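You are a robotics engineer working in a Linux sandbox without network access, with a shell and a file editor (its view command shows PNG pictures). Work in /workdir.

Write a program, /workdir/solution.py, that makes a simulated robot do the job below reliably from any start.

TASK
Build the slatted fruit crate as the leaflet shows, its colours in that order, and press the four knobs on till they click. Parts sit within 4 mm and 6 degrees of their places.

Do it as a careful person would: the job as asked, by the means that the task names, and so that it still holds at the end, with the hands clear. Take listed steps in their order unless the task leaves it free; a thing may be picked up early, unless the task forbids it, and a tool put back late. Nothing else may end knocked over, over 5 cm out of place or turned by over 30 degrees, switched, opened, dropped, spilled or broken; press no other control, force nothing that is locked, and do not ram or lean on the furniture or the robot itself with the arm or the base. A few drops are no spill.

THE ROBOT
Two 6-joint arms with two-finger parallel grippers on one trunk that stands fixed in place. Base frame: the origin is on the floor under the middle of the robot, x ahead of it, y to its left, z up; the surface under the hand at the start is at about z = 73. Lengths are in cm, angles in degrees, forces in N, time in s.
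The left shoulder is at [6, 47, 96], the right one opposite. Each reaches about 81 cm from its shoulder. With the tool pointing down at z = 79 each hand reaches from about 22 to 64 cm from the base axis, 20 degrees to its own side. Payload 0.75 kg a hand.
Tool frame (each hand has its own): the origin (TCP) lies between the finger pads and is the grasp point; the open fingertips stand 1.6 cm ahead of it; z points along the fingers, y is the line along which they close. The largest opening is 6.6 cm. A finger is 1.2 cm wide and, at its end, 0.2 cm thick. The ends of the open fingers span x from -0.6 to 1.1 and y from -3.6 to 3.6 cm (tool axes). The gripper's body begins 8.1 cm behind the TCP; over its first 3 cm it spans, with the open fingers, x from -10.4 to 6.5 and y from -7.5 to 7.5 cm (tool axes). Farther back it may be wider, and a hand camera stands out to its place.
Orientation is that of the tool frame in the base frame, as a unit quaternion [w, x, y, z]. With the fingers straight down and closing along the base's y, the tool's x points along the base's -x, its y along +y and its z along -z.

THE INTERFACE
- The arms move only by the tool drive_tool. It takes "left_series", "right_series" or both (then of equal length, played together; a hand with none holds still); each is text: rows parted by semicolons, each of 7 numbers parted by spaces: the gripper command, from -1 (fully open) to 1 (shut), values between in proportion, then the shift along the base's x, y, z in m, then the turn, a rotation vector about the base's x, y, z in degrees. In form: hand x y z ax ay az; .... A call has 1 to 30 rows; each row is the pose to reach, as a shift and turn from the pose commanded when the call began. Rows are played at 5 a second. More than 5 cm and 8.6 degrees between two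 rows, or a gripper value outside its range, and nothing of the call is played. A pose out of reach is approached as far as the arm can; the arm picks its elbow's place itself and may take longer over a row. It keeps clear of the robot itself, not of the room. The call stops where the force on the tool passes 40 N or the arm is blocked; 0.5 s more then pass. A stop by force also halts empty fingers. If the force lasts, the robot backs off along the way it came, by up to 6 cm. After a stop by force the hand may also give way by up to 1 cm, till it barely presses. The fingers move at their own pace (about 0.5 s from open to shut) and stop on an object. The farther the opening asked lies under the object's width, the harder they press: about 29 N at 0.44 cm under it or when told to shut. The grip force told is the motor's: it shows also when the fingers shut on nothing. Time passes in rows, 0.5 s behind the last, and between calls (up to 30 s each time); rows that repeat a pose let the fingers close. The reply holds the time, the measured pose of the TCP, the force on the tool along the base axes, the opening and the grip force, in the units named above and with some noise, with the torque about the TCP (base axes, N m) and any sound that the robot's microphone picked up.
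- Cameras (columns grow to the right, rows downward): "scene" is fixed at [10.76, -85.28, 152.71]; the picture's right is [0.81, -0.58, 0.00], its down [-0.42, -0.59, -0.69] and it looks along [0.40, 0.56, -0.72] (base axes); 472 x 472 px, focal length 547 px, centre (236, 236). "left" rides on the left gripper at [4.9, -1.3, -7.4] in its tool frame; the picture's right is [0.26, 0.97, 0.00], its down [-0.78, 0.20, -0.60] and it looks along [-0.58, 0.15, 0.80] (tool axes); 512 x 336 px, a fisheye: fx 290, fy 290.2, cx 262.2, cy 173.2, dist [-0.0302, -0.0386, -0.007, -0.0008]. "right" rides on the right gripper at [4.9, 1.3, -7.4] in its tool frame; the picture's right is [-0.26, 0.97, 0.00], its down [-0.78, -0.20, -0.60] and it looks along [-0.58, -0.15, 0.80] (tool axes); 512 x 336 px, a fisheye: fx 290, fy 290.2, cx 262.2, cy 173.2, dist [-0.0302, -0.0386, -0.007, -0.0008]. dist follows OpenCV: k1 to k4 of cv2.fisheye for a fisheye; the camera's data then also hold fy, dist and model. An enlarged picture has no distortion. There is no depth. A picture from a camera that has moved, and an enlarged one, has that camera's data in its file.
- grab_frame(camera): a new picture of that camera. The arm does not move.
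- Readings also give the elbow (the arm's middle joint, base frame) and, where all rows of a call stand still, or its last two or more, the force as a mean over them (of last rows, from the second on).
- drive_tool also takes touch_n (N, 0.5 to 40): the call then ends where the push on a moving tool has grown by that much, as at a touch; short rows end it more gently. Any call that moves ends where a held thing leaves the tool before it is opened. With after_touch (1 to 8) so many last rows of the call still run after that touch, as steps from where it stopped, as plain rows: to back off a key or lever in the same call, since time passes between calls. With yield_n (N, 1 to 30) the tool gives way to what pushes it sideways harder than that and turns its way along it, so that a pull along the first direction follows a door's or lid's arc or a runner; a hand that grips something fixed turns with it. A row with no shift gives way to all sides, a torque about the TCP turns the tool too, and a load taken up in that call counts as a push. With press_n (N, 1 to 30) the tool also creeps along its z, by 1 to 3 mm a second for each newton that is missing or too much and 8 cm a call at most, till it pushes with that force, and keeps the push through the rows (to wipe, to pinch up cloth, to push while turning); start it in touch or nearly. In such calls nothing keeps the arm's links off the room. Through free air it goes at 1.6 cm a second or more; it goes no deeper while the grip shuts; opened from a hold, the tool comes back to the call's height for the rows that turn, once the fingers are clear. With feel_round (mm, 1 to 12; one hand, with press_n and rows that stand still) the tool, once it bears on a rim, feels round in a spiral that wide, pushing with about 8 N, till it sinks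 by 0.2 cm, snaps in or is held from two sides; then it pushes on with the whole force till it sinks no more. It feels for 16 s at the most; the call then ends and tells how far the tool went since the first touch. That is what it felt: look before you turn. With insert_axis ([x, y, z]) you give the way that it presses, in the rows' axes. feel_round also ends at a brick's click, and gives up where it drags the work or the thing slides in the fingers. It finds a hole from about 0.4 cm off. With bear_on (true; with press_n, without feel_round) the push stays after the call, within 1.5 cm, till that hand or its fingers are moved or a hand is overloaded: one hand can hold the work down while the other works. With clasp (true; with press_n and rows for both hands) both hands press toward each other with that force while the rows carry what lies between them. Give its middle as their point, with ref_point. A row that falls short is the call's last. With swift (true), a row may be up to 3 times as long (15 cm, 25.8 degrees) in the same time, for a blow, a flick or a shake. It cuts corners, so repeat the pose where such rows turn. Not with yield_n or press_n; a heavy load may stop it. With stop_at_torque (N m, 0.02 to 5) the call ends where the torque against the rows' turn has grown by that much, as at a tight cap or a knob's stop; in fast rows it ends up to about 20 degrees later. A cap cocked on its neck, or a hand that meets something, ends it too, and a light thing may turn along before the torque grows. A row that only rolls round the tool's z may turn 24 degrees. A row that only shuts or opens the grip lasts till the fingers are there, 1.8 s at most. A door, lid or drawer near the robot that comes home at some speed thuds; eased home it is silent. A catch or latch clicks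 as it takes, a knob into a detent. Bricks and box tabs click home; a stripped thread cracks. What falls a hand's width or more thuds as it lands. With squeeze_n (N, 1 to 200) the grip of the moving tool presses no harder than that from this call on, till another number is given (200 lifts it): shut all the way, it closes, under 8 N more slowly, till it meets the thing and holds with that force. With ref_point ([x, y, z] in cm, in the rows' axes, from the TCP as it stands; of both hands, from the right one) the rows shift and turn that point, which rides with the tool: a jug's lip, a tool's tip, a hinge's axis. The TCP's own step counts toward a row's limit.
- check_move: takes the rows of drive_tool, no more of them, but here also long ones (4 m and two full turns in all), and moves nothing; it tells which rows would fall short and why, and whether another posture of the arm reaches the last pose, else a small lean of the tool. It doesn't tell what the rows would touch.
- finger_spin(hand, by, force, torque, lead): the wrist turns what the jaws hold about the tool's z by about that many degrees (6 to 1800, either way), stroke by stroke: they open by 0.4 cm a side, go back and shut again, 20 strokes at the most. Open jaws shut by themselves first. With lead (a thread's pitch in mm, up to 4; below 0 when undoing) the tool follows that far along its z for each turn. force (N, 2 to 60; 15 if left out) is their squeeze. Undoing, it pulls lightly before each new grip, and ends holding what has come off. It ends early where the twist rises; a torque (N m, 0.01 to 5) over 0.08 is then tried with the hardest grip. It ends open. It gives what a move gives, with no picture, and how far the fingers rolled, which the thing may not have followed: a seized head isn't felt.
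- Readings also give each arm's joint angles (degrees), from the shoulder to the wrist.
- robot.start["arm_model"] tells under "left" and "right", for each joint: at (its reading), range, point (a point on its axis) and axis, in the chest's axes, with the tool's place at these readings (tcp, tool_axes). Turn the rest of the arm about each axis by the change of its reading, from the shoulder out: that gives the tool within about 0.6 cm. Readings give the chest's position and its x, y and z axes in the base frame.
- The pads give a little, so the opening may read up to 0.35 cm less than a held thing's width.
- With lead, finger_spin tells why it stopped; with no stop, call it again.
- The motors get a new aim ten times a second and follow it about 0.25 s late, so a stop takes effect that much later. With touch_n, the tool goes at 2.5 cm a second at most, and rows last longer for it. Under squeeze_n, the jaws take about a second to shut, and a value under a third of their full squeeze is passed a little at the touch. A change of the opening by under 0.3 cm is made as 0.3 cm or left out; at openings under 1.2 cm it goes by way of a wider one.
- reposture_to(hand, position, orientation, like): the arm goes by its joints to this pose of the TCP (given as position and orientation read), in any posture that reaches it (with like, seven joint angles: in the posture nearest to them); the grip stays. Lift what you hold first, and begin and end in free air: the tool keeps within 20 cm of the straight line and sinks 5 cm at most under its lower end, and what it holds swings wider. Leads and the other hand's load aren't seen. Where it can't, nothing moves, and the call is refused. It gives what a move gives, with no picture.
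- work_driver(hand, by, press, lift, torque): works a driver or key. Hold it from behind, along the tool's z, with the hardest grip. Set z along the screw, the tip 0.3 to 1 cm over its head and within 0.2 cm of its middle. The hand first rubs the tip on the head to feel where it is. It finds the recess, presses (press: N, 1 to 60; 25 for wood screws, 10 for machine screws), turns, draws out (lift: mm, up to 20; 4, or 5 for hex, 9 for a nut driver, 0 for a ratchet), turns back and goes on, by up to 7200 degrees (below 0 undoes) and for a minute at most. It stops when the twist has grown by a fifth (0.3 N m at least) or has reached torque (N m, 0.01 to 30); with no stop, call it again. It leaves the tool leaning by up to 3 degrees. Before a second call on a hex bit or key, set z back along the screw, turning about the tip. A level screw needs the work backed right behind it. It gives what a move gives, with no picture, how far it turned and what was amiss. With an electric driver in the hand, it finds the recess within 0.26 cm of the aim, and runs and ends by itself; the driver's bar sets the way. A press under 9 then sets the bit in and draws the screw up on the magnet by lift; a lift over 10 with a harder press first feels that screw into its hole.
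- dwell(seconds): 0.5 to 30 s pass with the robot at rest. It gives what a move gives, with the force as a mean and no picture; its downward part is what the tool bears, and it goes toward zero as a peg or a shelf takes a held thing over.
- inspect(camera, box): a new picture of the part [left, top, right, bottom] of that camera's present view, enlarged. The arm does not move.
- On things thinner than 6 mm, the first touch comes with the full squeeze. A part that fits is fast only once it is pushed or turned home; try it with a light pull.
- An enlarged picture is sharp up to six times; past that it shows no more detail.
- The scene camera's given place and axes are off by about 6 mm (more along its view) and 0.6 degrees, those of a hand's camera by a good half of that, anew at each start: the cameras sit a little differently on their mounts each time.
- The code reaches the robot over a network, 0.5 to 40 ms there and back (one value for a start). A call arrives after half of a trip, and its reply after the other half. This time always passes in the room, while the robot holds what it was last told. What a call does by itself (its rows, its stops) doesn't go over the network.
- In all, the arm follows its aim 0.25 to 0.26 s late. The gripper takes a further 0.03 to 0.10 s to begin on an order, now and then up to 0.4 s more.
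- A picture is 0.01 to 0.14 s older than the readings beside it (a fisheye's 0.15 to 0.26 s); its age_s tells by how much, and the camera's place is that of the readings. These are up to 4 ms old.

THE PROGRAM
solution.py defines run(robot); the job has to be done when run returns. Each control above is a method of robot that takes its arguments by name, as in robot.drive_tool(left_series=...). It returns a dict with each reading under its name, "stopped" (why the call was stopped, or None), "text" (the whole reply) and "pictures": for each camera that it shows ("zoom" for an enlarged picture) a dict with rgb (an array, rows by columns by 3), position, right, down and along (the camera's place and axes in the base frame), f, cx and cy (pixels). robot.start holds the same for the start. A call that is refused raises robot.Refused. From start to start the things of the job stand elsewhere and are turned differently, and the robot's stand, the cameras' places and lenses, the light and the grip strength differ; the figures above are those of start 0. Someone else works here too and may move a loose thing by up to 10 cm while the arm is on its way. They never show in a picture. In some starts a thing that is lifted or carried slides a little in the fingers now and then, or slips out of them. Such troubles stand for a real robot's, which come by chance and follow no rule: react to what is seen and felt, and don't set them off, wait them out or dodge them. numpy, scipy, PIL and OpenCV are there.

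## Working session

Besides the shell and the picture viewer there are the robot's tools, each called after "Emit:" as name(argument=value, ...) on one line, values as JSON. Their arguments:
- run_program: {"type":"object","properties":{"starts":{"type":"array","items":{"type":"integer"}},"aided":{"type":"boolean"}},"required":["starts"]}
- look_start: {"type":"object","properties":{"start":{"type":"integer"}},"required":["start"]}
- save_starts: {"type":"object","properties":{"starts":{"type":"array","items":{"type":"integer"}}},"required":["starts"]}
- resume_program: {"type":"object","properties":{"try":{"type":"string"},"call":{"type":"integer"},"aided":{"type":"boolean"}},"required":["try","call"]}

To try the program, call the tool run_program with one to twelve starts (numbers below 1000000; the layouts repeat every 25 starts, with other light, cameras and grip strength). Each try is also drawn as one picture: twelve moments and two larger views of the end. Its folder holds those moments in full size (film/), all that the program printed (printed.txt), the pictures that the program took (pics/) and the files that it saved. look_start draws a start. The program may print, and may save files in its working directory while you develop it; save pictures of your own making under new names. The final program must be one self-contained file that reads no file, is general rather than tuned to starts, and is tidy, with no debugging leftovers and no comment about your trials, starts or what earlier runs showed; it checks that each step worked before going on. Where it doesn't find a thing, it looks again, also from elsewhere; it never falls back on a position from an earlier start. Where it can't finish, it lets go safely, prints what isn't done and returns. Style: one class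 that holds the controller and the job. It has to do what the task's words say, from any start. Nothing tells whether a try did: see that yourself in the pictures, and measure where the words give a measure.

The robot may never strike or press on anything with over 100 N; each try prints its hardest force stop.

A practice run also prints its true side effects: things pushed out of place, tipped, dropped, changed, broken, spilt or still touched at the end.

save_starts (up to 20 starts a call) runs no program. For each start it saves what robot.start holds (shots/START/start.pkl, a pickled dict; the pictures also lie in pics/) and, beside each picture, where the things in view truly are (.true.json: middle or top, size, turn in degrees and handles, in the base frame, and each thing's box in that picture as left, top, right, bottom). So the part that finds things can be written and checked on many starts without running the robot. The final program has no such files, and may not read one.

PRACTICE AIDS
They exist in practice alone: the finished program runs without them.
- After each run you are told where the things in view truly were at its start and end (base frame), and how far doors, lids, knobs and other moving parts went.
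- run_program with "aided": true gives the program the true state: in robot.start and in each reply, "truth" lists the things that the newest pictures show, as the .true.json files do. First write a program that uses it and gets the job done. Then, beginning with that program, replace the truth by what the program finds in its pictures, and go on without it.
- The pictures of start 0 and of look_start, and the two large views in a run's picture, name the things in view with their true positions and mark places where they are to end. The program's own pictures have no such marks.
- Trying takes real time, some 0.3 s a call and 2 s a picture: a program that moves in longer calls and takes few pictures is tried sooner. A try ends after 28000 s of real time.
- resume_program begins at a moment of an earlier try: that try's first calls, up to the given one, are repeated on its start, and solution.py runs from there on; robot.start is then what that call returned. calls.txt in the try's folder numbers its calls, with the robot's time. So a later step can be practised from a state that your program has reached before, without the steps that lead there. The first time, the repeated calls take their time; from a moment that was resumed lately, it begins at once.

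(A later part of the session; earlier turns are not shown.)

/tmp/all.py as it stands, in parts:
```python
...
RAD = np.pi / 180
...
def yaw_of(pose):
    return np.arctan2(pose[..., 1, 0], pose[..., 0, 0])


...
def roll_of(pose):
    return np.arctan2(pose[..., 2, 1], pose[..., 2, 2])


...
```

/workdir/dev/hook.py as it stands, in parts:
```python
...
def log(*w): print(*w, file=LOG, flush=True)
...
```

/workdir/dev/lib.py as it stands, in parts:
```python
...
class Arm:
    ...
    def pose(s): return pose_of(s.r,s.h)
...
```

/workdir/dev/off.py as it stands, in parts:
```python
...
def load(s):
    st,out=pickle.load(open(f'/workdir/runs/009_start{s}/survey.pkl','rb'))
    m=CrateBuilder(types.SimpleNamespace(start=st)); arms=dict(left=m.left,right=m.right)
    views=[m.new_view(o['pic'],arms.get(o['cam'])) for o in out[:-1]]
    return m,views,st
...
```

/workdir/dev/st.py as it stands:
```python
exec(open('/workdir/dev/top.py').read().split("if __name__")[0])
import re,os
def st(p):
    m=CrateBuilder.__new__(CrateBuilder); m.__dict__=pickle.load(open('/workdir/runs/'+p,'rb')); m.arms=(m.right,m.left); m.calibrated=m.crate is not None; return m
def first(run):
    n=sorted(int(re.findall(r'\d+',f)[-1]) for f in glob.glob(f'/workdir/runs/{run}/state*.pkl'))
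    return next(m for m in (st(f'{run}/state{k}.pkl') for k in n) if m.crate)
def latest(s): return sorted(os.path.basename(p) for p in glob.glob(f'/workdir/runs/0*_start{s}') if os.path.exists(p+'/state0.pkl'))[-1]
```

```bash
cd /workdir; timeout 200 python3 dev/fv.py 021_start23 43 44 2>&1 | tail -5; sed -n 438,452p runs/021_start23/calls.txt; cat > /tmp/a.py <<'E'
exec(open('dev/st.py').read())
F=pickle.load(open('runs/021_start23/fits.pkl','rb'))
f=F[43]; print(f['views'][0].tool, f['views'][0].opening)
for t in f['things']:
    if t.pose[1,3]>-15: print(t.kind,t.colour,t.state,t.pose[:3,3],'yaw %.0f roll %.0f'%(yaw_of(t.pose)/RAD,roll_of(t.pose)/RAD))
a=cv2.resize(F[43]['views'][0].rgb,None,fx=1.5,fy=1.5); b=cv2.resize(F[44]['views'][0].rgb,None,fx=1.5,fy=1.5)
cv2.imwrite('/tmp/n.png',np.hstack([a,b])[...,::-1])
E
OMP_NUM_THREADS=1 timeout 100 python3 /tmp/a.py
```

```text
438 492.6 s drive_tool
439 493.6 s dwell
440 493.6 s grab_frame
441 494.3 s drive_tool
442 495.1 s drive_tool
443 495.9 s drive_tool
444 496.6 s drive_tool
445 497.3 s drive_tool
446 498.0 s drive_tool
447 499.1 s drive_tool
448 500.5 s drive_tool
449 501.5 s dwell
450 501.5 s grab_frame
451 505.1 s drive_tool
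452 505.8 s drive_tool
[[-0.41 -0.86 -0.32 43.91]
 [-0.7   0.52 -0.49 16.66]
 [ 0.58  0.02 -0.81 80.4 ]
 [ 0.    0.    0.    1.  ]] 6.5
short wood built [ 38.92 -11.68  76.68] yaw 1 roll -0
long blue loose [43.93  7.41 74.6 ] yaw 91 roll 0
long yellow loose [49.95 16.97 74.61] yaw 86 roll 0
long yellow loose [40.32  4.53 74.61] yaw 93 roll -0
long pink loose [55.16  7.66 74.59] yaw 91 roll -0
long pink loose [27.36 11.35 74.24] yaw 88 roll -37
knob red loose [34.6  -2.59 74.96] yaw 112 roll 0
```

View /tmp/n.png

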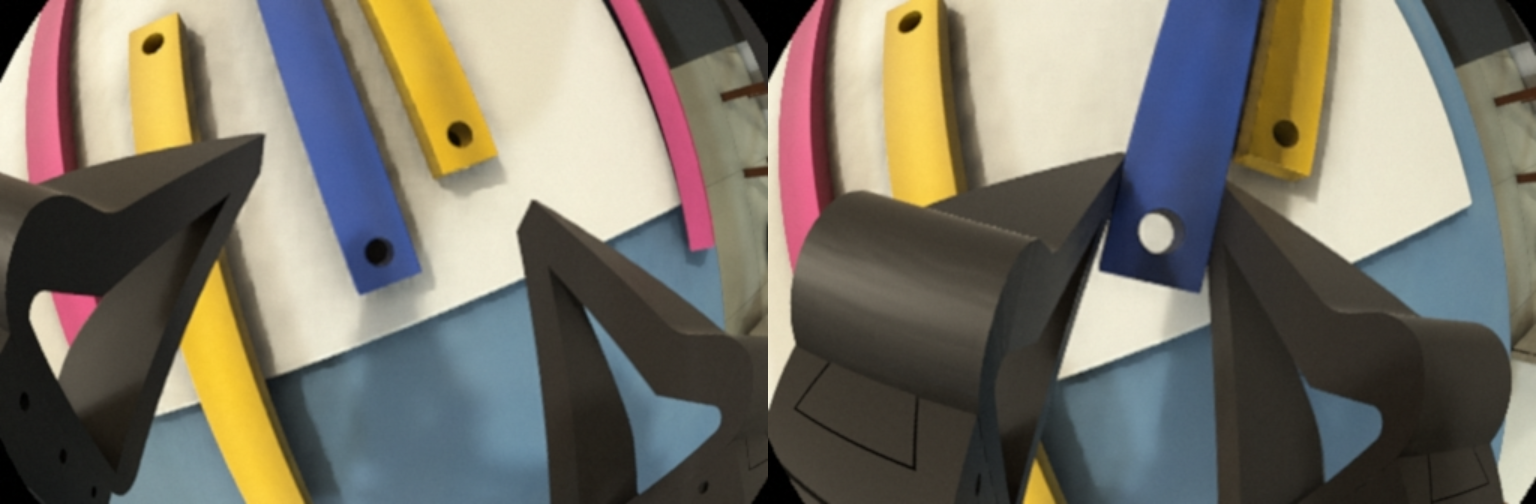

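```bash
cd /workdir; grep -v "^  " runs/021_start31/log.txt | cut -c1-150 | sed -n 1,32p; L=$(grep -n "^\[433\] SETBACK" runs/021_start31/log.txt | cut -d: -f1); sed -n $((L-75)),$((L+3))p runs/021_start31/log.txt | grep -v "sink ->" | cut -c1-150
```

```text
[0 t0] recover
[100 t135] study [ 31.24 -10.01  75.07] [0. 0. 1.] True
[112 t151] study [31.43  2.48 75.06] [0. 0. 1.] True
[124 t168] study [42.94  2.8  75.06] [0. 0. 1.] True
[137 t189] study [ 22.3  -14.35  74.27] [-0.99  0.1  -0.02] True
[137 t189] survey 18 mat [41.67 -9.  ] crate [50.06 -9.71] minq 0.73 built 0
[137 t189] pick right short wood [ 32.96 -25.68  74.62] roll -0 z [ 0.  0. -1.] off 0.4 cost 3.3
[150 t202] put [ 40.37 -53.22  74.92] [-0.01 -0.   -1.  ]
[159 t211] pick right short wood [ 50.99 -25.62  74.61] roll -0 z [ 0.  0. -1.] off 0.4 cost 3.4
[172 t224] put [ 37.23 -57.69  75.22] [-0.02  0.01 -1.  ]
[181 t233] pick right knob red [ 22.3  -14.35  74.27] roll 91 z [-0.26  0.03 -0.97] off 0.0 cost 19.6
[196 t248] put [ 44.67 -42.43  76.4 ] [ 0.08  0.3  -0.95]
[215 t272] study [ 44.79 -42.94  75.18] [0.21 0.97 0.1 ] True
[215 t272] pick right knob red [ 31.24 -10.01  75.07] roll 0 z [ 0.  0. -1.] off 0.0 cost 2.9
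[230 t286] put [30.   -1.89 75.73] [ 0.  0. -1.]
[249 t310] study [29.43 -2.02 75.05] [0. 0. 1.] True
[249 t310] pull [50.06 -9.71] [ 36.  -18.5] 177 177 [-1.95  6.8   2.67] [-0.34  0.   -0.94]
[271 t332] pick right short wood [ 32.98 -31.3   74.6 ] roll -0 z [ 0.  0. -1.] off -3.5 cost 1.3
[284 t344] thread [-9.8   0.    2.75]
[310 t367] settle short wood 
[310 t367] pick right short wood [ 51.   -31.24  74.61] roll -0 z [ 0.  0. -1.] off 3.5 cost 2.0
[324 t384] thread [9.8  0.   2.75]
[351 t407] settle short wood 
[351 t407] pick left long blue [39.04 17.4  74.6 ] roll 0 z [-0.    0.41 -0.91] off -5.4 cost -0.4
[366 t426] put [39.01 -2.02 75.92] [ 0.42 -0.   -0.91]
[375 t436] pick right long blue [44.64 -2.28 74.59] roll -0 z [ 0.  0. -1.] off -6.5 cost 0.7
[389 t454] thread [ 0.   -6.8   4.15]
[433] SETBACK the blue long part does not go onto the posts thread<complete<work<build<main<run<<module><_run_code<_run_module_as_
[433 t493] recover
[435 t495] put [38.25 -2.32 76.07] [ 0. -0. -1.]
[506 t599] study [31.56  2.6  75.03] [0. 0. 1.] True
[519 t620] study [29.5  -2.08 75.1 ] [0. 0. 1.] True
     lead z 75.77 err [ 0.02  0.14 -0.11] [ 0.04  0.16 -0.22] F [-11.9 -15.1   4.8]
   grip 0 2.1 32.3
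     lead z 79.65 err [-0.32 -0.34 -1.02] [-1.42  1.08  0.03] F [-1.  -2.4 -6.3]
   fit#32 long held q 0.93 n 85 d [-0.05  0.08  0.1  -0.1   0.02 -0.67]
[389 t454] thread [ 0.   -6.8   4.15]
     lead z 93.91 err [0.71 0.72 0.32] [-3.73  3.38 -0.51] F [16.3 16.1  0.4]
     lead z 92.21 err [-0.04 -0.05  0.26] [-0.06  0.23  0.53] F [14.  14.2  0.3]
   fit#33 long held q 0.93 n 88 d [-0.    0.08  0.04  0.15 -0.41 -0.61]
   fit#34 crate loose q 0.85 n 175 d [-0.01  0.01 -0.02 -0.01  0.06 -0.24]
     lead z 91.10 err [-0.06 -0.2   0.17] [-0.05 -0.2   0.34] F [6.1 4.6 3.3]
     lead z 90.30 err [0.03 0.09 0.45] [ 0.31 -0.42 -0.22] F [0.7 0.6 3.5]
     lead z 89.80 err [-0.08 -0.    0.07] [ 0.08 -0.19 -0.19] F [3.1 3.  4.7]
     lead z 89.50 err [-0.07 -0.04 -0.3 ] [-0.38  0.26  0.16] F [-13.  -11.2  -1.1]
   miss [-0.07 -0.04 10.03 -0.07 -0.09 10.12]
     lead z 89.35 err [-0.04 -0.01 -0.12] [-0.26  0.27  0.04] F [ 3.1  2.6 -2. ]
   miss [-0.04 -0.01 10.06 -0.04 -0.03 10.15]
     lead z 89.00 err [0.08 0.13 0.1 ] [ 0.2  -0.07 -0.29] F [12.1 11.1 -0.7]
     lead z 88.47 err [-0.    0.03  0.32] [ 0.43 -0.18 -0.04] F [ 8.   9.9 11.7]
   fit#35 long held q 0.96 n 87 d [-0.    0.08  0.03  0.26 -0.28 -0.6 ]
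   fit#36 crate loose q 0.88 n 152 d [-0.02  0.02  0.02 -0.03  0.01 -0.04]
   miss [-0.05  0.19  9.59 -0.06  0.03  9.71]
   engaged False
     lead z 93.42 err [ 0.08 -0.04 -0.67] [-0.74  0.54 -0.27] F [-1.3 -1.4 -7. ]
     lead z 92.22 err [0.15 0.13 0.43] [ 0.51 -0.25  0.11] F [14.9 14.3  0.7]
   fit#37 long held q 0.95 n 87 d [-0.    0.08  0.02  0.18 -0.04 -0.58]
   fit#38 crate loose q 0.86 n 182 d [-0.01 -0.03  0.01 -0.    0.02  0.03]
     lead z 91.12 err [-0.19 -0.15  0.25] [ 0.04 -0.19 -0.3 ] F [6.6 4.3 2.8]
     lead z 90.32 err [-0.04  0.06  0.31] [ 0.49 -0.3   0.07] F [-0.6 -0.4  2.9]
     lead z 89.82 err [ 0.07 -0.09  0.08] [-0.08 -0.07  0.08] F [-2.6 -0.6  2.6]
     lead z 89.52 err [0.   0.06 0.06] [ 0.04  0.16 -0.14] F [1.5 0.8 4. ]
   miss [-0.    0.05 10.4   0.    0.1  10.45]
     lead z 89.37 err [0.02 0.05 0.04] [-0.07 -0.07  0.1 ] F [3.6 2.4 3.8]
   miss [ 0.02  0.05 10.25  0.02  0.02 10.22]
     lead z 89.02 err [-0.02  0.04 -0.09] [0.15 0.05 0.23] F [2.5 3.1 4.3]
     lead z 88.49 err [0.05 0.   0.23] [ 0.16 -0.18  0.01] F [1.9 2.1 9.6]
     lead z 88.43 err [0.05 0.01 0.3 ] [ 0.16 -0.18  0.01] F [-6.9 -6.1  7.8]
     lead z 88.43 err [0.05 0.06 0.27] [ 0.39 -0.4  -0.1 ] F [ 6.5  6.3 18.1]
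   fit#39 long held q 0.95 n 88 d [ 0.01  0.1  -0.05  0.23  0.39 -0.38]
   fit#40 crate loose q 0.88 n 149 d [ 0.05 -0.06  0.   -0.01  0.03 -0.49]
   miss [-0.1   0.03  9.11 -0.11 -0.1   9.15]
   engaged False
     lead z 93.43 err [ 0.09  0.16 -0.64] [-0.85  0.7  -0.06] F [-1.4 -0.4 -6.7]
     lead z 92.23 err [0.16 0.11 0.38] [ 0.52 -0.22 -0.01] F [14.3 13.6  1. ]
   fit#41 long held q 0.96 n 88 d [-0.    0.1  -0.01  0.23  0.09 -0.4 ]
   fit#42 crate loose q 0.86 n 183 d [-0.01 -0.02 -0.01 -0.01  0.01 -0.01]
     lead z 91.13 err [-0.07  0.01  0.51] [ 0.39 -0.29  0.25] F [3.8 2.7 3.4]
     lead z 90.33 err [0.01 0.04 0.14] [ 0.05 -0.51  0.29] F [-0.7 -0.6  3.3]
     lead z 89.83 err [ 0.01 -0.09 -0.05] [-0.06  0.18 -0.39] F [-4.3 -2.8  1.8]
     lead z 89.53 err [ 0.01 -0.07  0.1 ] [ 0.06  0.18 -0.27] F [3.8 2.9 5. ]
   miss [ 0.01 -0.08 10.44  0.01  0.01 10.51]
     lead z 89.03 err [-0.03  0.08  0.02] [0.06 0.19 0.09] F [1.3 1.8 4.2]
     lead z 88.50 err [-0.01  0.17  0.26] [-0.05 -0.38  0.34] F [ 5.4  3.6 15.2]
   fit#43 long held q 0.96 n 87 d [-0.    0.11  0.08  0.32 -0.61 -0.34]
   fit#44 crate loose q 0.87 n 155 d [-0.01 -0.01 -0.01 -0.01  0.03 -0.  ]
   miss [0.02 0.4  9.57 0.01 0.25 9.67]
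   engaged False
     lead z 93.41 err [-0.12 -0.25 -1.17] [-1.15  1.04 -0.08] F [-1.1 -1.  -6.5]
[433] SETBACK the blue long part does not go onto the posts thread<complete<work<build<main<run<<module><_run_code<_run_module_as_
[433 t493] recover
   grip 0 2.07 32.2
     lead z 96.28 err [0.24 0.22 0.01] [-0.01 -0.01 -0.17] F [-0.9 -1.1 -6.8]
```

```bash
cd /workdir; L=$(grep -n "^\[1354\] SETBACK" runs/021_start29/log.txt | cut -d: -f1); sed -n $((L-22)),$((L+25))p runs/021_start29/log.txt | cut -c1-260; grep -v "^  " runs/021_start29/log.txt | cut -c1-150 | tail -12;  grep " pull " runs/021_start29/log.txt
```

```text
   sink -> -0.13
     lead z 95.45 err [ 0.05 -0.02 -0.85] [-0.54  1.05 -0.16] F [-3.9 -2.8 -6.4]
   grip 3.6 3.6 0.0
   pressed -0.13 True
   fit#212 knob loose q 0.95 n 28 d [-0.09 -0.06 -0.05  0.15 -0.39 -0.  ]
   miss [-0.07  0.08 -0.04 -0.07  0.08 -0.04]
   seat [-0.04 -0.04]
[1338 t1354] pick right knob red [37.06  0.72 75.01] roll 0 z [ 0.17 -0.02 -0.98] off 0.0 cost 1.4
     lead z 81.52 err [-0.23 -0.1   0.54] [-1.96  2.41  0.05] F [2.4 3.9 4.1]
   fit#213 knob loose q 0.95 n 32 d [-0.21  0.33  0.08 -0.35  0.02  0.19]
     lead z 79.30 err [-0.01 -0.15  0.1 ] [-0.2   0.3  -0.14] F [2.7 4.5 3.2]
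     lead z 77.90 err [-0.03  0.03 -0.05] [ 0.09 -0.19 -0.17] F [3.2 4.  2.9]
     lead z 77.00 err [ 0.14 -0.01  0.05] [ 0.33 -0.1  -0.17] F [-1.6 -3.   3.7]
     lead z 76.50 err [-0.05 -0.11 -0.17] [-0.13  0.26  0.12] F [ -7.8 -14.2   3. ]
     lead z 76.20 err [-0.08 -0.02 -0.04] [-0.02  0.25  0.12] F [-3.6 -6.9  3.7]
     lead z 76.10 err [-0.03 -0.04 -0.06] [-0.42 -0.42  0.09] F [ -6.8 -12.    4. ]
   sink -> -0.06
   grip 0 2.04 33.1
     lead z 80.04 err [-0.19 -0.06 -1.06] [-0.7   0.79 -0.18] F [-1.4 -1.5 -5.8]
   fit#214 knob held q 0.94 n 19 d [-0.03  0.09  0.12  0.   -0.    0.  ]
[1353 t1368] thread [-9.8 -6.8 13.2]
   !reply {'right hand out of reach, approached as far as the arm can': 'row 25 (row 25: the arm is stretched; short by 1.7 cm and 8.0 degrees)'}
[1354] SETBACK the right arm fell short of its aim play<lead<travel<visit<thread<complete<work<build<main<run<<module><_r
     lead z 94.09 err [ 0.06 -0.2  -1.27] [-0.23  1.56 -0.05] F [14.2  3.9  3.6]
     lead z 92.39 err [-0.21  0.07 -0.12] [-0.16  0.52  0.29] F [25.   5.1  1.2]
   fit#215 knob held q 0.89 n 22 d [-0.03  0.08  0.14 -0.   -0.    0.  ]
   fit#216 crate loose q 0.89 n 334 d [ 0.12  0.04 -0.05  0.05  0.14 -0.16]
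     lead z 91.23 err [-0.11 -0.06 -0.09] [-0.09  0.08 -0.09] F [24.5  5.1  1.4]
   sink -> 2.11
     lead z 90.43 err [-0.09 -0.05  0.18] [ 0.02 -0.27  0.09] F [10.3  2.5  3.3]
   sink -> 1.58
     lead z 89.93 err [-0.02 -0.05  0.52] [-0.1  -0.38  0.09] F [-17.6  -4.5  -0.4]
   sink -> 1.42
     lead z 89.63 err [0.07 0.1  0.01] [ 0.23 -0.05 -0.3 ] F [-2.1 -1.3  2.2]
   sink -> 0.61
   miss [0.07 0.1  1.73 0.07 0.1  1.73]
     lead z 89.48 err [0.08 0.09 0.16] [ 0.14 -0.17  0.05] F [-5.3 -1.  -2.5]
   sink -> 0.61
   miss [0.08 0.09 1.73 0.08 0.09 1.73]
     lead z 89.38 err [0.1  0.1  0.15] [ 0.14 -0.17  0.04] F [15.5  4.9  1.9]
   sink -> 0.50
   miss [0.1  0.1  1.62 0.1  0.1  1.62]
     lead z 89.33 err [-0.06  0.06 -0.31] [0.05 0.07 0.14] F [11.   3.2 -0.2]
   sink -> -0.01
   miss [-0.06  0.06  1.11 -0.06  0.06  1.11]
     lead z 89.13 err [-0.16  0.   -0.02] [-0.04  0.42  0.16] F [-8.5 -1.8 -4.4]
     lead z 88.77 err [ 0.02 -0.07  0.04] [-0.35 -0.24 -0.19] F [-15.7  -4.1  -1. ]
     lead z 88.40 err [-0.07  0.06 -0.1 ] [0.05 0.18 0.11] F [-15.3  -3.9  -1. ]
[1260 t1289] settle knob red 
[1260 t1289] press knob 0 22
[1278 t1302] pick right knob red [ 35.49 -55.78  74.24] roll 0 z [ 0.  0. -1.] off 0.0 cost 0.3
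[1293 t1315] thread [ 9.8 -6.8 13.2]
[1319 t1341] settle knob red 
[1319 t1341] press knob 0 22
[1338 t1354] pick right knob red [37.06  0.72 75.01] roll 0 z [ 0.17 -0.02 -0.98] off 0.0 cost 1.4
[1353 t1368] thread [-9.8 -6.8 13.2]
[1354] SETBACK the right arm fell short of its aim play<lead<travel<visit<thread<complete<work<build<main<run<<module><_r
[1378 t1390] settle knob red 
[1378 t1390] press knob 0 22
[1396 t1404] recover
[430 t510] pull [ 56.15 -10.71] [ 46.5 -26. ] 82 112 [5.71 6.8  2.65] [ 0.5   0.   -0.87]
```

```bash
cd /workdir; cat > /tmp/en.py <<'E'
import re,glob,sys,collections
for f in sorted(glob.glob('/workdir/runs/%s_start*/log.txt'%sys.argv[1])):
    kind=None; out=[]; cur=None; stuck=0
    for l in open(f):
        if ' pick ' in l: kind=l.split()[4][0]
        if '] thread' in l: cur=[kind,'']; out.append(cur)
        if 'engaged' in l: cur[1]+='+' if 'True' in l else '-'
        if 'stuck' in l: cur[1]+='S'
    print(f.split('/')[-2],' '.join(k+r for k,r in out if r!='+'))
E
python3 /tmp/en.py '0[12][189]'; grep -v "^  " runs/021_start31/log.txt | cut -c1-150 | sed -n 33,50p
```

```text
011_start2 s
011_start9 
018_start11 l-+
018_start12 
018_start13 
018_start14 l-+
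018_start15 
018_start16 l-+
018_start17 
018_start18 
018_start19 k--- k--- k- k---
018_start20 k--- k---
018_start21 l--- l--- l--- l--- l--- l--- l--- l--- l--- l---
018_start5 
019_start11 s-+ s--+ s-+ l--+
019_start12 
019_start15 
019_start19 
019_start20 
019_start21 
021_start22 
021_start23 
021_start24 
021_start25 
021_start27 k-+
021_start28 l-+ k-+
021_start29 
021_start31 l--- s--+ l k-+
021_start32 l
021_start33 l-+
021_start34 
021_start35 l-+
[531 t635] study [42.98  2.81 75.05] [0. 0. 1.] True
[544 t655] study [ 44.82 -42.93  75.18] [0.21 0.97 0.1 ] True
[544 t655] survey 18 mat [41.67 -9.  ] crate [ 36.18 -17.81] minq 0.77 built 2
[544 t655] pick right long blue [44.65 -2.16 74.62] roll 0 z [ 0.17 -0.   -0.98] off -6.7 cost 1.0
[557 t671] thread [ 0.   -6.8   4.15]
[582 t691] settle long blue 
[582 t691] pick left long blue [59.22 18.76 74.64] roll -0 z [ 0.16 -0.73 -0.67] off 8.7 cost 1.6
[596 t707] put [51.26 -4.34 75.96] [ 0.2  -0.72 -0.67]
[605 t717] pick right long blue [ 53.61 -12.86  74.52] roll -4 z [-0.04  0.17 -0.98] off -6.7 cost 1.2
[619 t733] thread [0.   6.8  4.15]
[644 t756] settle long blue 
[644 t756] pick right short wood [ 39.78 -52.94  73.69] roll 0 z [ 0.  0. -1.] off 3.5 cost 0.4
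[657 t769] thread [-9.8   0.    5.55]
[715 t816] settle short wood 
[715 t816] pick right short wood [ 37.16 -57.42  73.68] roll 0 z [ 0.  0. -1.] off 3.5 cost 0.5
[728 t828] thread [9.8  0.   5.55]
[753 t850] settle short wood 
[753 t850] pick right long yellow [27.86 17.36 74.59] roll 0 z [-0.    0.34 -0.94] off -7.0 cost 0.9
```

```bash
cd /workdir; cat > solution.py <<'E'
def run(robot):
    for k in (dict(squeeze_n=5), dict(squeeze_n=200)):
        t = robot.dwell(seconds=0.5)["time"]
        r = robot.drive_tool(left_series="1 0 0 0 0 0 0", **k)
        print(k, round(r["time"] - t, 2), r["left_opening"], r["left_finger_force"], r.get("heard"), r["stopped"])
    r = robot.dwell(seconds=1); print(r["left_opening"], r["left_finger_force"], r.get("heard"))
E
```

```text
(no output)
```

Emit:
resume_program(try="021_start23", call=446)

```text
start 23: the program ran to its end; ended at 506 s after 5 calls; force stops 0; side effects: crate slat2b is still touched; picture: runs/022_start23/film.png
truly, at the start (base frame, cm): crate floor middle [52.0, -18.9, 80.5], turned -89.0 degrees; short slat middle [37.7, -35.8, 74.6], turned 62.0 degrees; short slat middle [36.7, -18.8, 74.6], turned 86.0 degrees; long blue slat middle [60.9, 7.5, 74.6], turned -89.0 degrees; long blue slat middle [44.2, 7.2, 74.6], turned -89.0 degrees; short slat middle [39.1, -47.1, 74.6], turned 1.0 degrees; short slat middle [39.2, -52.7, 74.6], turned 1.0 degrees; long yellow slat middle [50.2, 16.7, 74.6], turned -94.0 degrees; long yellow slat middle [40.5, 4.3, 74.6], turned 93.0 degrees; short slat middle [56.8, -35.6, 74.6], turned 1.0 degrees; short slat middle [57.0, -41.2, 74.6], turned 1.0 degrees; long pink slat middle [55.4, 7.4, 74.6], turned -89.0 degrees; long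 pink slat middle [27.6, 11.1, 74.2], turned -92.0 degrees; handle slat middle [57.1, -46.8, 76.3], turned 1.0 degrees; handle slat middle [56.4, -59.7, 76.1], turned -133.0 degrees; crate knob middle [27.7, -17.7, 74.1], turned 97.0 degrees
truly, at the end (base frame, cm): crate floor middle [39.2, -21.7, 80.5], turned -89.0 degrees; short slat middle [55.1, -30.6, 74.6], turned -90.0 degrees; short slat middle [40.3, -63.7, 73.7], turned 1.0 degrees; long blue slat middle [32.4, -21.7, 78.1], turned 91.0 degrees; long blue slat middle [39.4, 7.9, 74.6], turned -119.0 degrees; short slat middle [39.1, -47.1, 74.6], turned 1.0 degrees; short slat middle [39.2, -52.7, 74.6], turned 1.0 degrees; long yellow slat middle [50.2, 16.7, 74.6], turned -94.0 degrees; long yellow slat middle [35.5, 5.6, 74.6], turned 62.0 degrees; short slat middle [39.1, -11.9, 76.7], turned 1.0 degrees; short slat middle [39.3, -31.5, 76.7], turned 1.0 degrees; long pink slat middle [55.4, 7.4, 74.6], turned -89.0 degrees; long pink slat middle [27.6, 11.1, 74.2], turned -92.0 degrees; handle slat middle [57.1, -46.8, 76.3], turned 1.0 degrees; handle slat middle [56.4, -59.7, 76.1], turned -133.0 degrees; crate knob middle [37.0, -69.5, 74.1], turned 45.0 degrees
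{'squeeze_n': 5} 3.7 2.18 6.3 None None
{'squeeze_n': 200} 1.3 2.11 30.6 None None
2.11 31.3 None
```

```bash
cd /workdir && ls src dev && wc -l src/*.py && cat dev/build.sh && cat src/a_head.py
```

```text
dev:
__pycache__
an1.py
an2.py
an3.py
an4.py
an5.py
bench.py
build.sh
cal1.py
cal2.py
cal3.py
cal4.py
cal5.py
cal6.py
col.py
dry.py
ed.py
eng.py
fin.py
fv.py
heldknob.py
holds.py
hook.py
hue.py
knobdata.py
lib.py
m1.py
m2.py
mont.py
off.py
per1.py
sb.py
show.py
st.py
top.py

src:
a_head.py
b_arm.py
c_move.py
d_see.py
e_plan.py
f_hand.py
g_job.py
t_motion.py
  328 src/a_head.py
   96 src/b_arm.py
   92 src/c_move.py
  511 src/d_see.py
  293 src/e_plan.py
  272 src/f_hand.py
  119 src/g_job.py
   63 src/t_motion.py
 1774 total
#!/bin/bash
# usage: build.sh [main.py [state.pkl]]   (no argument: the final program)
cd /workdir; cat src/[a-p]_*.py > solution.py
if [ -n "$1" ]; then echo "RESUME = '$2'" >> solution.py; cat dev/hook.py $1 >> solution.py; fi
python -m py_compile solution.py && wc -l solution.py
"""Builds the slatted fruit crate.

Both arms and the scene camera are calibrated on the slats' holes, the table is mapped, the crate floor is drawn
within the right arm's upright reach, and that arm threads the slats on the posts and presses the knobs on.
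Whatever lies too far or on its side is first laid ready. Lengths are in cm, angles in radians, poses 4 x 4."""
import itertools
from types import SimpleNamespace as Record

import cv2
import numpy as np
from scipy.optimize import least_squares
from scipy.spatial import ConvexHull
from scipy.spatial.distance import pdist
from scipy.spatial.transform import Rotation

RAD = np.pi / 180
DOWN = np.diag([-1.0, 1.0, -1.0])
UP = np.array([0.0, 0.0, 1.0])
TABLE, MAT = 73.0, 73.9
MAT_HALF, CRATE_HALF = np.array([17.75, 39.0]), np.array([10.9, 7.9])
POST_X, POST_Y, POST_TOP, FIRST_SEAT, THICK = 9.8, 6.8, 13.2, 2.05, 1.4
POSTS = np.array([[x, y, 0] for x in (-POST_X, POST_X) for y in (-POST_Y, POST_Y)])
HOLE = {"short": POST_Y, "long": POST_X, "handle": POST_Y, "knob": 0.0}
OPEN, REACH = 6.6, 59.3
# How far from its hole a slat is held while it is threaded: there the hand's camera sees hole and post.
CHOKE = 2.9
# The cost from which on a grasp is too slanted or too shallow to be trusted.
HARD = 9.0
CRATE_DOUBT, SEAT_DOUBT = (0.3, 0.3, 0.1, 0.25, 0.25, 1.5), (0.08, 0.08, 0.5, 2, 3, 0.5)
ON_POSTS = ("threaded", "built")
# For each joint: the range in use, the stretch at its ends that is shunned, and the slack that friction leaves.
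LOW, HIGH = np.array([-100, -60, 34, -165, 15, -165]) * RAD, np.array([100, 67, 150, 165, 121, 165]) * RAD
SHUNNED = np.array([10, 10, 20, 20, 10, 20]) * RAD
SLACK = np.array([0.17, 0.8, 0.2, 0.12, 0.2, 0.12]) * RAD
TIP_CORNERS = np.array([[0.97, -3.34, 1.6], [0.97, 3.34, 1.6]])
LEAFLET = [("short", "wood"), ("long", "blue"), ("short", "wood"), ("long", "yellow"), ("short", "wood"),
           ("long", "pink"), ("handle", "teal")]
# Hue, its half width (degrees) and least saturation in the plane of log(R/G) and log(B/G).
HUES = {"red": (-6, 14, 0.42), "pink": (27, 17, 0.33), "blue": (110, 17, 0.35), "table": (143, 19, 0.09),
        "teal": (181, 16, 0.36), "yellow": (-81, 10, 0.58), "wood": (-68, 22, 0.2)}
# Where the hands look from: x, y, z, then yaw, pitch and roll in degrees. From its first viewpoint an arm hides
# little from a scene camera on its own side.
VIEWPOINTS = {
    "right": [(28, -10, 102, 0, 0, 0), (30, -30, 102, 0, 10, 0), (42, -12, 99, 15, -12, 0), (40, -22, 98, 85, 0, 0),
              (45, -18, 97, 165, 0, 0), (48, -42, 99, 140, 0, 0), (42, -60, 98, 75, 0, -15), (44, -52, 99, 0, -10, 0),
              (30, -52, 100, 0, 10, 0), (44, -30, 95, 0, 0, 18), (42, -34, 98, -85, 0, 0), (38, -10, 98, -85, -15, 0),
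              (32, -28, 93, -20, 0, -18), (46, -38, 93, -130, 0, 0), (39, -9, 98, 80, 10, 0)],
    "left": [(28, 14, 102, 0, 5, 0), (40, 12, 98, -15, -12, 0), (42, 30, 98, -85, 0, 0), (47, 20, 97, -165, 0, 0),
             (38, 8, 98, 85, -15, 0), (42, 24, 95, 0, 0, 18), (32, 18, 93, 10, 0, -18), (36, 14, 99, -80, -15, 0),
             (45, 28, 94, 130, 0, 0)]}
CELL = 1 / 3
GRID = np.stack(np.meshgrid(np.arange(14, 92, CELL), np.arange(-82, 52, CELL), indexing="ij"), -1)


class Setback(Exception):
    """A step did not work and has to be tried anew."""


def turn(vector):
    vector = np.asarray(vector, float)
    return Rotation.from_rotvec(vector.reshape(-1, 3)).as_matrix().reshape(vector.shape + (3,))


def turn_of(matrix):
    return Rotation.from_matrix(matrix.reshape(-1, 3, 3)).as_rotvec().reshape(matrix.shape[:-1])


def about(axis, angle):
    """Rotation about x, y or z (0, 1, 2) by one angle or an array of them."""
    c, s = np.cos(angle), np.sin(angle)
    i, j = (axis + 1) % 3, (axis + 2) % 3
    matrix = np.zeros(np.shape(angle) + (3, 3))
    matrix[..., axis, axis] = 1
    matrix[..., i, i], matrix[..., i, j], matrix[..., j, i], matrix[..., j, j] = c, -s, s, c
    return matrix


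def frame(rotation=np.eye(3), place=(0, 0, 0)):
    pose = np.zeros(np.broadcast_shapes(np.shape(rotation)[:-2], np.shape(place)[:-1]) + (4, 4))
    pose[..., :3, :3], pose[..., :3, 3], pose[..., 3, 3] = rotation, place, 1
    return pose


def step_frame(step):
    return frame(turn(step[..., 3:]), step[..., :3])


def step_of(pose):
    return np.concatenate([pose[..., :3, 3], turn_of(pose[..., :3, :3])], -1)


def inverse(pose):
    back = np.swapaxes(pose[..., :3, :3], -1, -2)
    return frame(back, -(back @ pose[..., :3, 3:])[..., 0])


def carry(pose, points):
    """Points given in a pose's frame, in its parent's; many poses give one set each."""
    points = np.asarray(points, float)
    place = pose[..., :3, 3] if points.ndim == 1 or pose.ndim == 2 else pose[..., None, :3, 3]
    return points @ np.swapaxes(pose[..., :3, :3], -1, -2) + place


def shifted(pose, shift):
    return frame(pose[..., :3, :3], pose[..., :3, 3] + shift)


def length(vector):
    return np.linalg.norm(vector, axis=-1)


def unit(vector):
    return vector / (length(vector)[..., None] + 1e-12)


def tamed(misfits, scale):
    """Vectors of misfit in one row, shortened so that their squares grow only slowly beyond the scale."""
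    size = (length(misfits)[..., None] / scale) ** 2 + 1e-9
    return (misfits * np.sqrt(np.log1p(size) / size)).ravel()


def wrap(angle, period=2 * np.pi):
    return (angle + period / 2) % period - period / 2


def yaw_of(pose):
    return np.arctan2(pose[..., 1, 0], pose[..., 0, 0])


def combos(*choices):
    """Every combination of the choices, as one array for each of them."""
    return np.array(list(itertools.product(*choices)), float).T


def block(xs, ys, zs):
    return combos(xs, ys, zs).T


def lathe(profile, x=0.0, y=0.0):
    angle = np.arange(24) * np.pi / 12
    return np.vstack([np.c_[x + r * np.cos(angle), y + r * np.sin(angle), np.full(24, z)] for r, z in profile])


def planes_of(points):
    """Six outward planes round a convex piece: its faces if it has eight corners, else its bounding box."""
    if len(points) != 8:
        points = block(*zip(points.min(0), points.max(0)))
    planes = []
    for face in ((0, 1, 2), (4, 5, 6), (0, 1, 4), (2, 3, 6), (0, 2, 4), (1, 3, 5)):
        a, b, c = points[list(face)]
        normal = unit(np.cross(b - a, c - a))
        normal *= np.sign(normal @ (a - points.mean(0)))
        planes.append(np.r_[normal, -normal @ a])
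    return np.array(planes)


def gap(planes, points):
    """How far each point lies outside each solid at least; below zero inside it."""
    return (np.tensordot(points, planes[..., :3], (-1, -1)) + planes[..., 3]).max(-1)


def entry(planes, eye, points):
    """Where the sight line to each point enters each solid: 0 at the eye, 1 at the point, infinite if never."""
    start = planes[..., :3] @ eye + planes[..., 3]
    slope = np.tensordot(points - eye, planes[..., :3], (-1, -1)) + 1e-9
    cross = -start / slope
    near, far = np.where(slope < 0, cross, -np.inf).max(-1), np.where(slope > 0, cross, np.inf).min(-1)
    return np.where((near < far) & (far > 0), near, np.inf)


def shape_of(pieces, bores=()):
    """A thing made of convex pieces. Its edge samples hold place, direction, both faces' normals and outside."""
    edges, owners = [], []
    for number, points in enumerate(pieces):
        hull = ConvexHull(points)
        normals = hull.equations[:, :3]
        for face, others in enumerate(hull.neighbors):
            for corner, other in enumerate(others):
                if other > face and normals[face] @ normals[other] < 0.9999:
                    a, b = points[np.delete(hull.simplices[face], corner)]
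                    count = int(np.ceil(length(b - a) / 0.55))
                    edges += [(a + (b - a) * (k + 0.5) / count, unit(b - a), normals[face], normals[other],
                               normals[face] + normals[other]) for k in range(count)]
                    owners += count * [number]
    cloud = np.unique(np.round(np.array(edges)[:, 0] / 0.2), axis=0) * 0.2
    for x, z, side in bores:
        for inward in about(2, np.arange(16) * np.pi / 8)[..., 0]:
            edges.append(([x, 0, z] - 0.475 * inward, np.cross(UP, inward), side * UP, 0 * UP, inward))
            owners.append(0)
    return Record(edges=np.array(edges), owners=np.array(owners), cloud=cloud, pieces=pieces, corners=np.vstack(pieces),
                  planes=np.array([planes_of(points) for points in pieces]))


def slat_shape(post, extras=()):
    body = block((-post - 1.1, post + 1.1), (-1.1, 1.1), (-THICK / 2, THICK / 2))
    return shape_of([body, *extras], [(end * post, side * THICK / 2, side) for end in (-1, 1) for side in (-1, 1)])


SHAPES = {
    "short": slat_shape(POST_Y),
    "long": slat_shape(POST_X),
    "handle": slat_shape(POST_Y, [block((-4.5, 4.5), (-0.7, 0.7), (2.9, 4.1)),
                                  block((-4.2, -3.0), (-0.6, 0.6), (0.7, 2.9)),
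                                  block((3.0, 4.2), (-0.6, 0.6), (0.7, 2.9))]),
    "knob": shape_of([lathe([(0.9, -1.12), (1.09, -0.85), (1.18, 0.1), (0.96, 0.77), (0.49, 1.08), (0.1, 1.12)])],
                     [(0, -1.12, -1)]),
    "crate": shape_of(
        [block((-10.9, 10.9), (y - 1.1, y + 1.1), (0.6, FIRST_SEAT)) for y in (-POST_Y, POST_Y)]
        + [block((x - 1.8, x + 1.8), (-7.9, 7.9), (0, 0.6)) for x in np.linspace(-9.1, 9.1, 5)]
        + [lathe([(0.4, FIRST_SEAT), (0.4, POST_TOP - 0.5), (0.2, POST_TOP)], x, y)
           for x, y, _ in POSTS]),
}


def seats_of(layer):
    """Where the two slats of a layer belong in the crate's frame."""
    height = FIRST_SEAT + (layer + 0.5) * THICK
    if LEAFLET[layer][0] == "long":
        return [frame(place=[0, side * POST_Y, height]) for side in (-1, 1)]
    return [frame(about(2, np.pi / 2), [side * POST_X, 0, height]) for side in (-1, 1)]


SLIDES = frame(place=block((-0.8, 0.8, -1.8, 1.8), [0], [0]))
STEPS = [Record(kind=kind, colour=colour, seats=seats_of(layer)) for layer, (kind, colour) in enumerate(LEAFLET)]
STEPS.append(Record(kind="knob", colour="red", seats=frame(place=POSTS + POST_TOP * UP)))


def finger(side, opening=0.0, hollow=0.0):
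    """The corners of one finger in the tool frame; toward the palm its inner face falls back by the hollow."""
    return np.array([[(0.6, 3.0)[back] * across + (0.4, 0.1)[back],
                      side * (opening / 2 + ((0, hollow), (0.25, 2.4))[out][back]), (1.6, -7.0)[back]]
                     for across in (-1, 1) for out in (0, 1) for back in (0, 1)])


def skin(corners, spacing):
    """Points all over the faces of a solid with eight corners."""
    counts = [int(length(corners[k] - corners[0]) / spacing) + 2 for k in (4, 2, 1)]
    shares = combos(*(np.linspace(0, 1, count) for count in counts)).T
    shares = shares[((shares == 0) | (shares == 1)).any(1), None]
    return np.where(block((0, 1), (0, 1), (0, 1)), shares, 1 - shares).prod(-1) @ corners


FINGER_SKIN = np.vstack([skin(finger(side), 0.8) for side in (-1, 1)])
FINGER_SIDE = np.repeat([[0, -0.5, 0], [0, 0.5, 0]], len(FINGER_SKIN) // 2, 0)
BODY = np.array([block((-2.2, 2.2), (-7.5, 7.5), (-11.2, -7.6)), block((-3.2, 6.6), (-3.4, 3.4), (-22.0, -7.4)),
                 block((-10.6, -3.2), (-2.6, 2.6), (-15.0, -7.6))])
BODY_SKIN = np.vstack([skin(corners, 1.4) for corners in BODY])
FOREARM_UNDERSIDE = block([3.5], np.linspace(-3.5, 3.5, 6), np.arange(-21, 3, 1.4))


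def pinching(rotation, point, depth):
    """The tool's pose with this point between the pads, that deep behind the fingertips."""
    return frame(rotation, point - 0.42 * rotation[..., 0] - (1.6 - np.asarray(depth))[..., None] * rotation[..., 2])


def backed(tool):
    """The tool drawn back level from a part that it has set upright."""
    return shifted(tool, tool[..., :3, 2] * [-5.5, -5.5, 0])


def squared(hold, nominal):
    """A hold with only those changes from the nominal one that flat pads allow: a slide and a turn between them."""
    change = step_of(hold @ inverse(nominal))
    return step_frame(change * [1, 0, 1, 0, 1, 0]) @ nominal


def roll_of(pose):
    return np.arctan2(pose[..., 2, 1], pose[..., 2, 2])


def lying(pose):
    return pose[..., 2, 2] < 0.57


def cells_of(points):
    index = np.rint((points[..., :2] - GRID[0, 0]) / CELL).astype(int)
    return np.clip(index[..., 0], 0, GRID.shape[0] - 1), np.clip(index[..., 1], 0, GRID.shape[1] - 1)


def depth_in(mask):
    return CELL * cv2.distanceTransform(np.uint8(mask), cv2.DIST_L2, 5)


def spine_of(kind):
    return np.outer(np.linspace(-1, 1, 11), [HOLE[kind], 0, 0])


def bent(angle, dist):
    square = angle * angle
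    return angle * (1 + square * (dist[0] + square * (dist[1] + square * (dist[2] + square * dist[3]))))


def pixels(view, points):
    local = carry(inverse(view.pose), points)
    side = length(local[..., :2]) + 1e-9
    angle = np.minimum(np.arctan2(side, local[..., 2]), 1.35)
    radius = np.tan(angle) if view.dist is None else bent(angle, view.dist)
    return local[..., :2] * (radius / side)[..., None] * view.focal + view.centre


def rays(view, spots):
    flat = (spots - view.centre) / view.focal
    table = np.linspace(0, 1.35, 400)
    angle = np.arctan(length(flat)) if view.dist is None else np.interp(length(flat), bent(table, view.dist), table)
    return np.concatenate([unit(flat) * np.sin(angle)[..., None], np.cos(angle)[..., None]], -1)


def on_level(pose, ray, height):
    eye = carry(pose, 0 * ray)
    way = carry(pose, ray) - eye
    return eye + way * (height - eye[..., 2:]) / np.minimum(way[..., 2:], -1e-3)


def gripper_black(colours):
    return (colours.max(-1) < 80) & (np.ptp(colours, axis=-1) < 20)


def likeness(colours, name, washed=0.0):
    """How much the colours look like the named one; a sheen may have washed it out, which counts that much."""
    logs = np.log(colours + 8)
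    a, b = logs[..., 0] - logs[..., 1], logs[..., 2] - logs[..., 1]
    hue, width, least = HUES[name]
    off, saturation = wrap(np.arctan2(b, a) - hue * RAD) / (width * RAD), np.hypot(a, b)
    full, pale = np.clip((saturation / least - 0.7) / 0.6, 0, 1), np.clip((saturation - 0.04) / 0.1, 0, 1)
    like = np.maximum(full, washed * pale) / (1 + off ** 6)
    return like * (1 - likeness(colours, "yellow")) if name == "wood" else like
```

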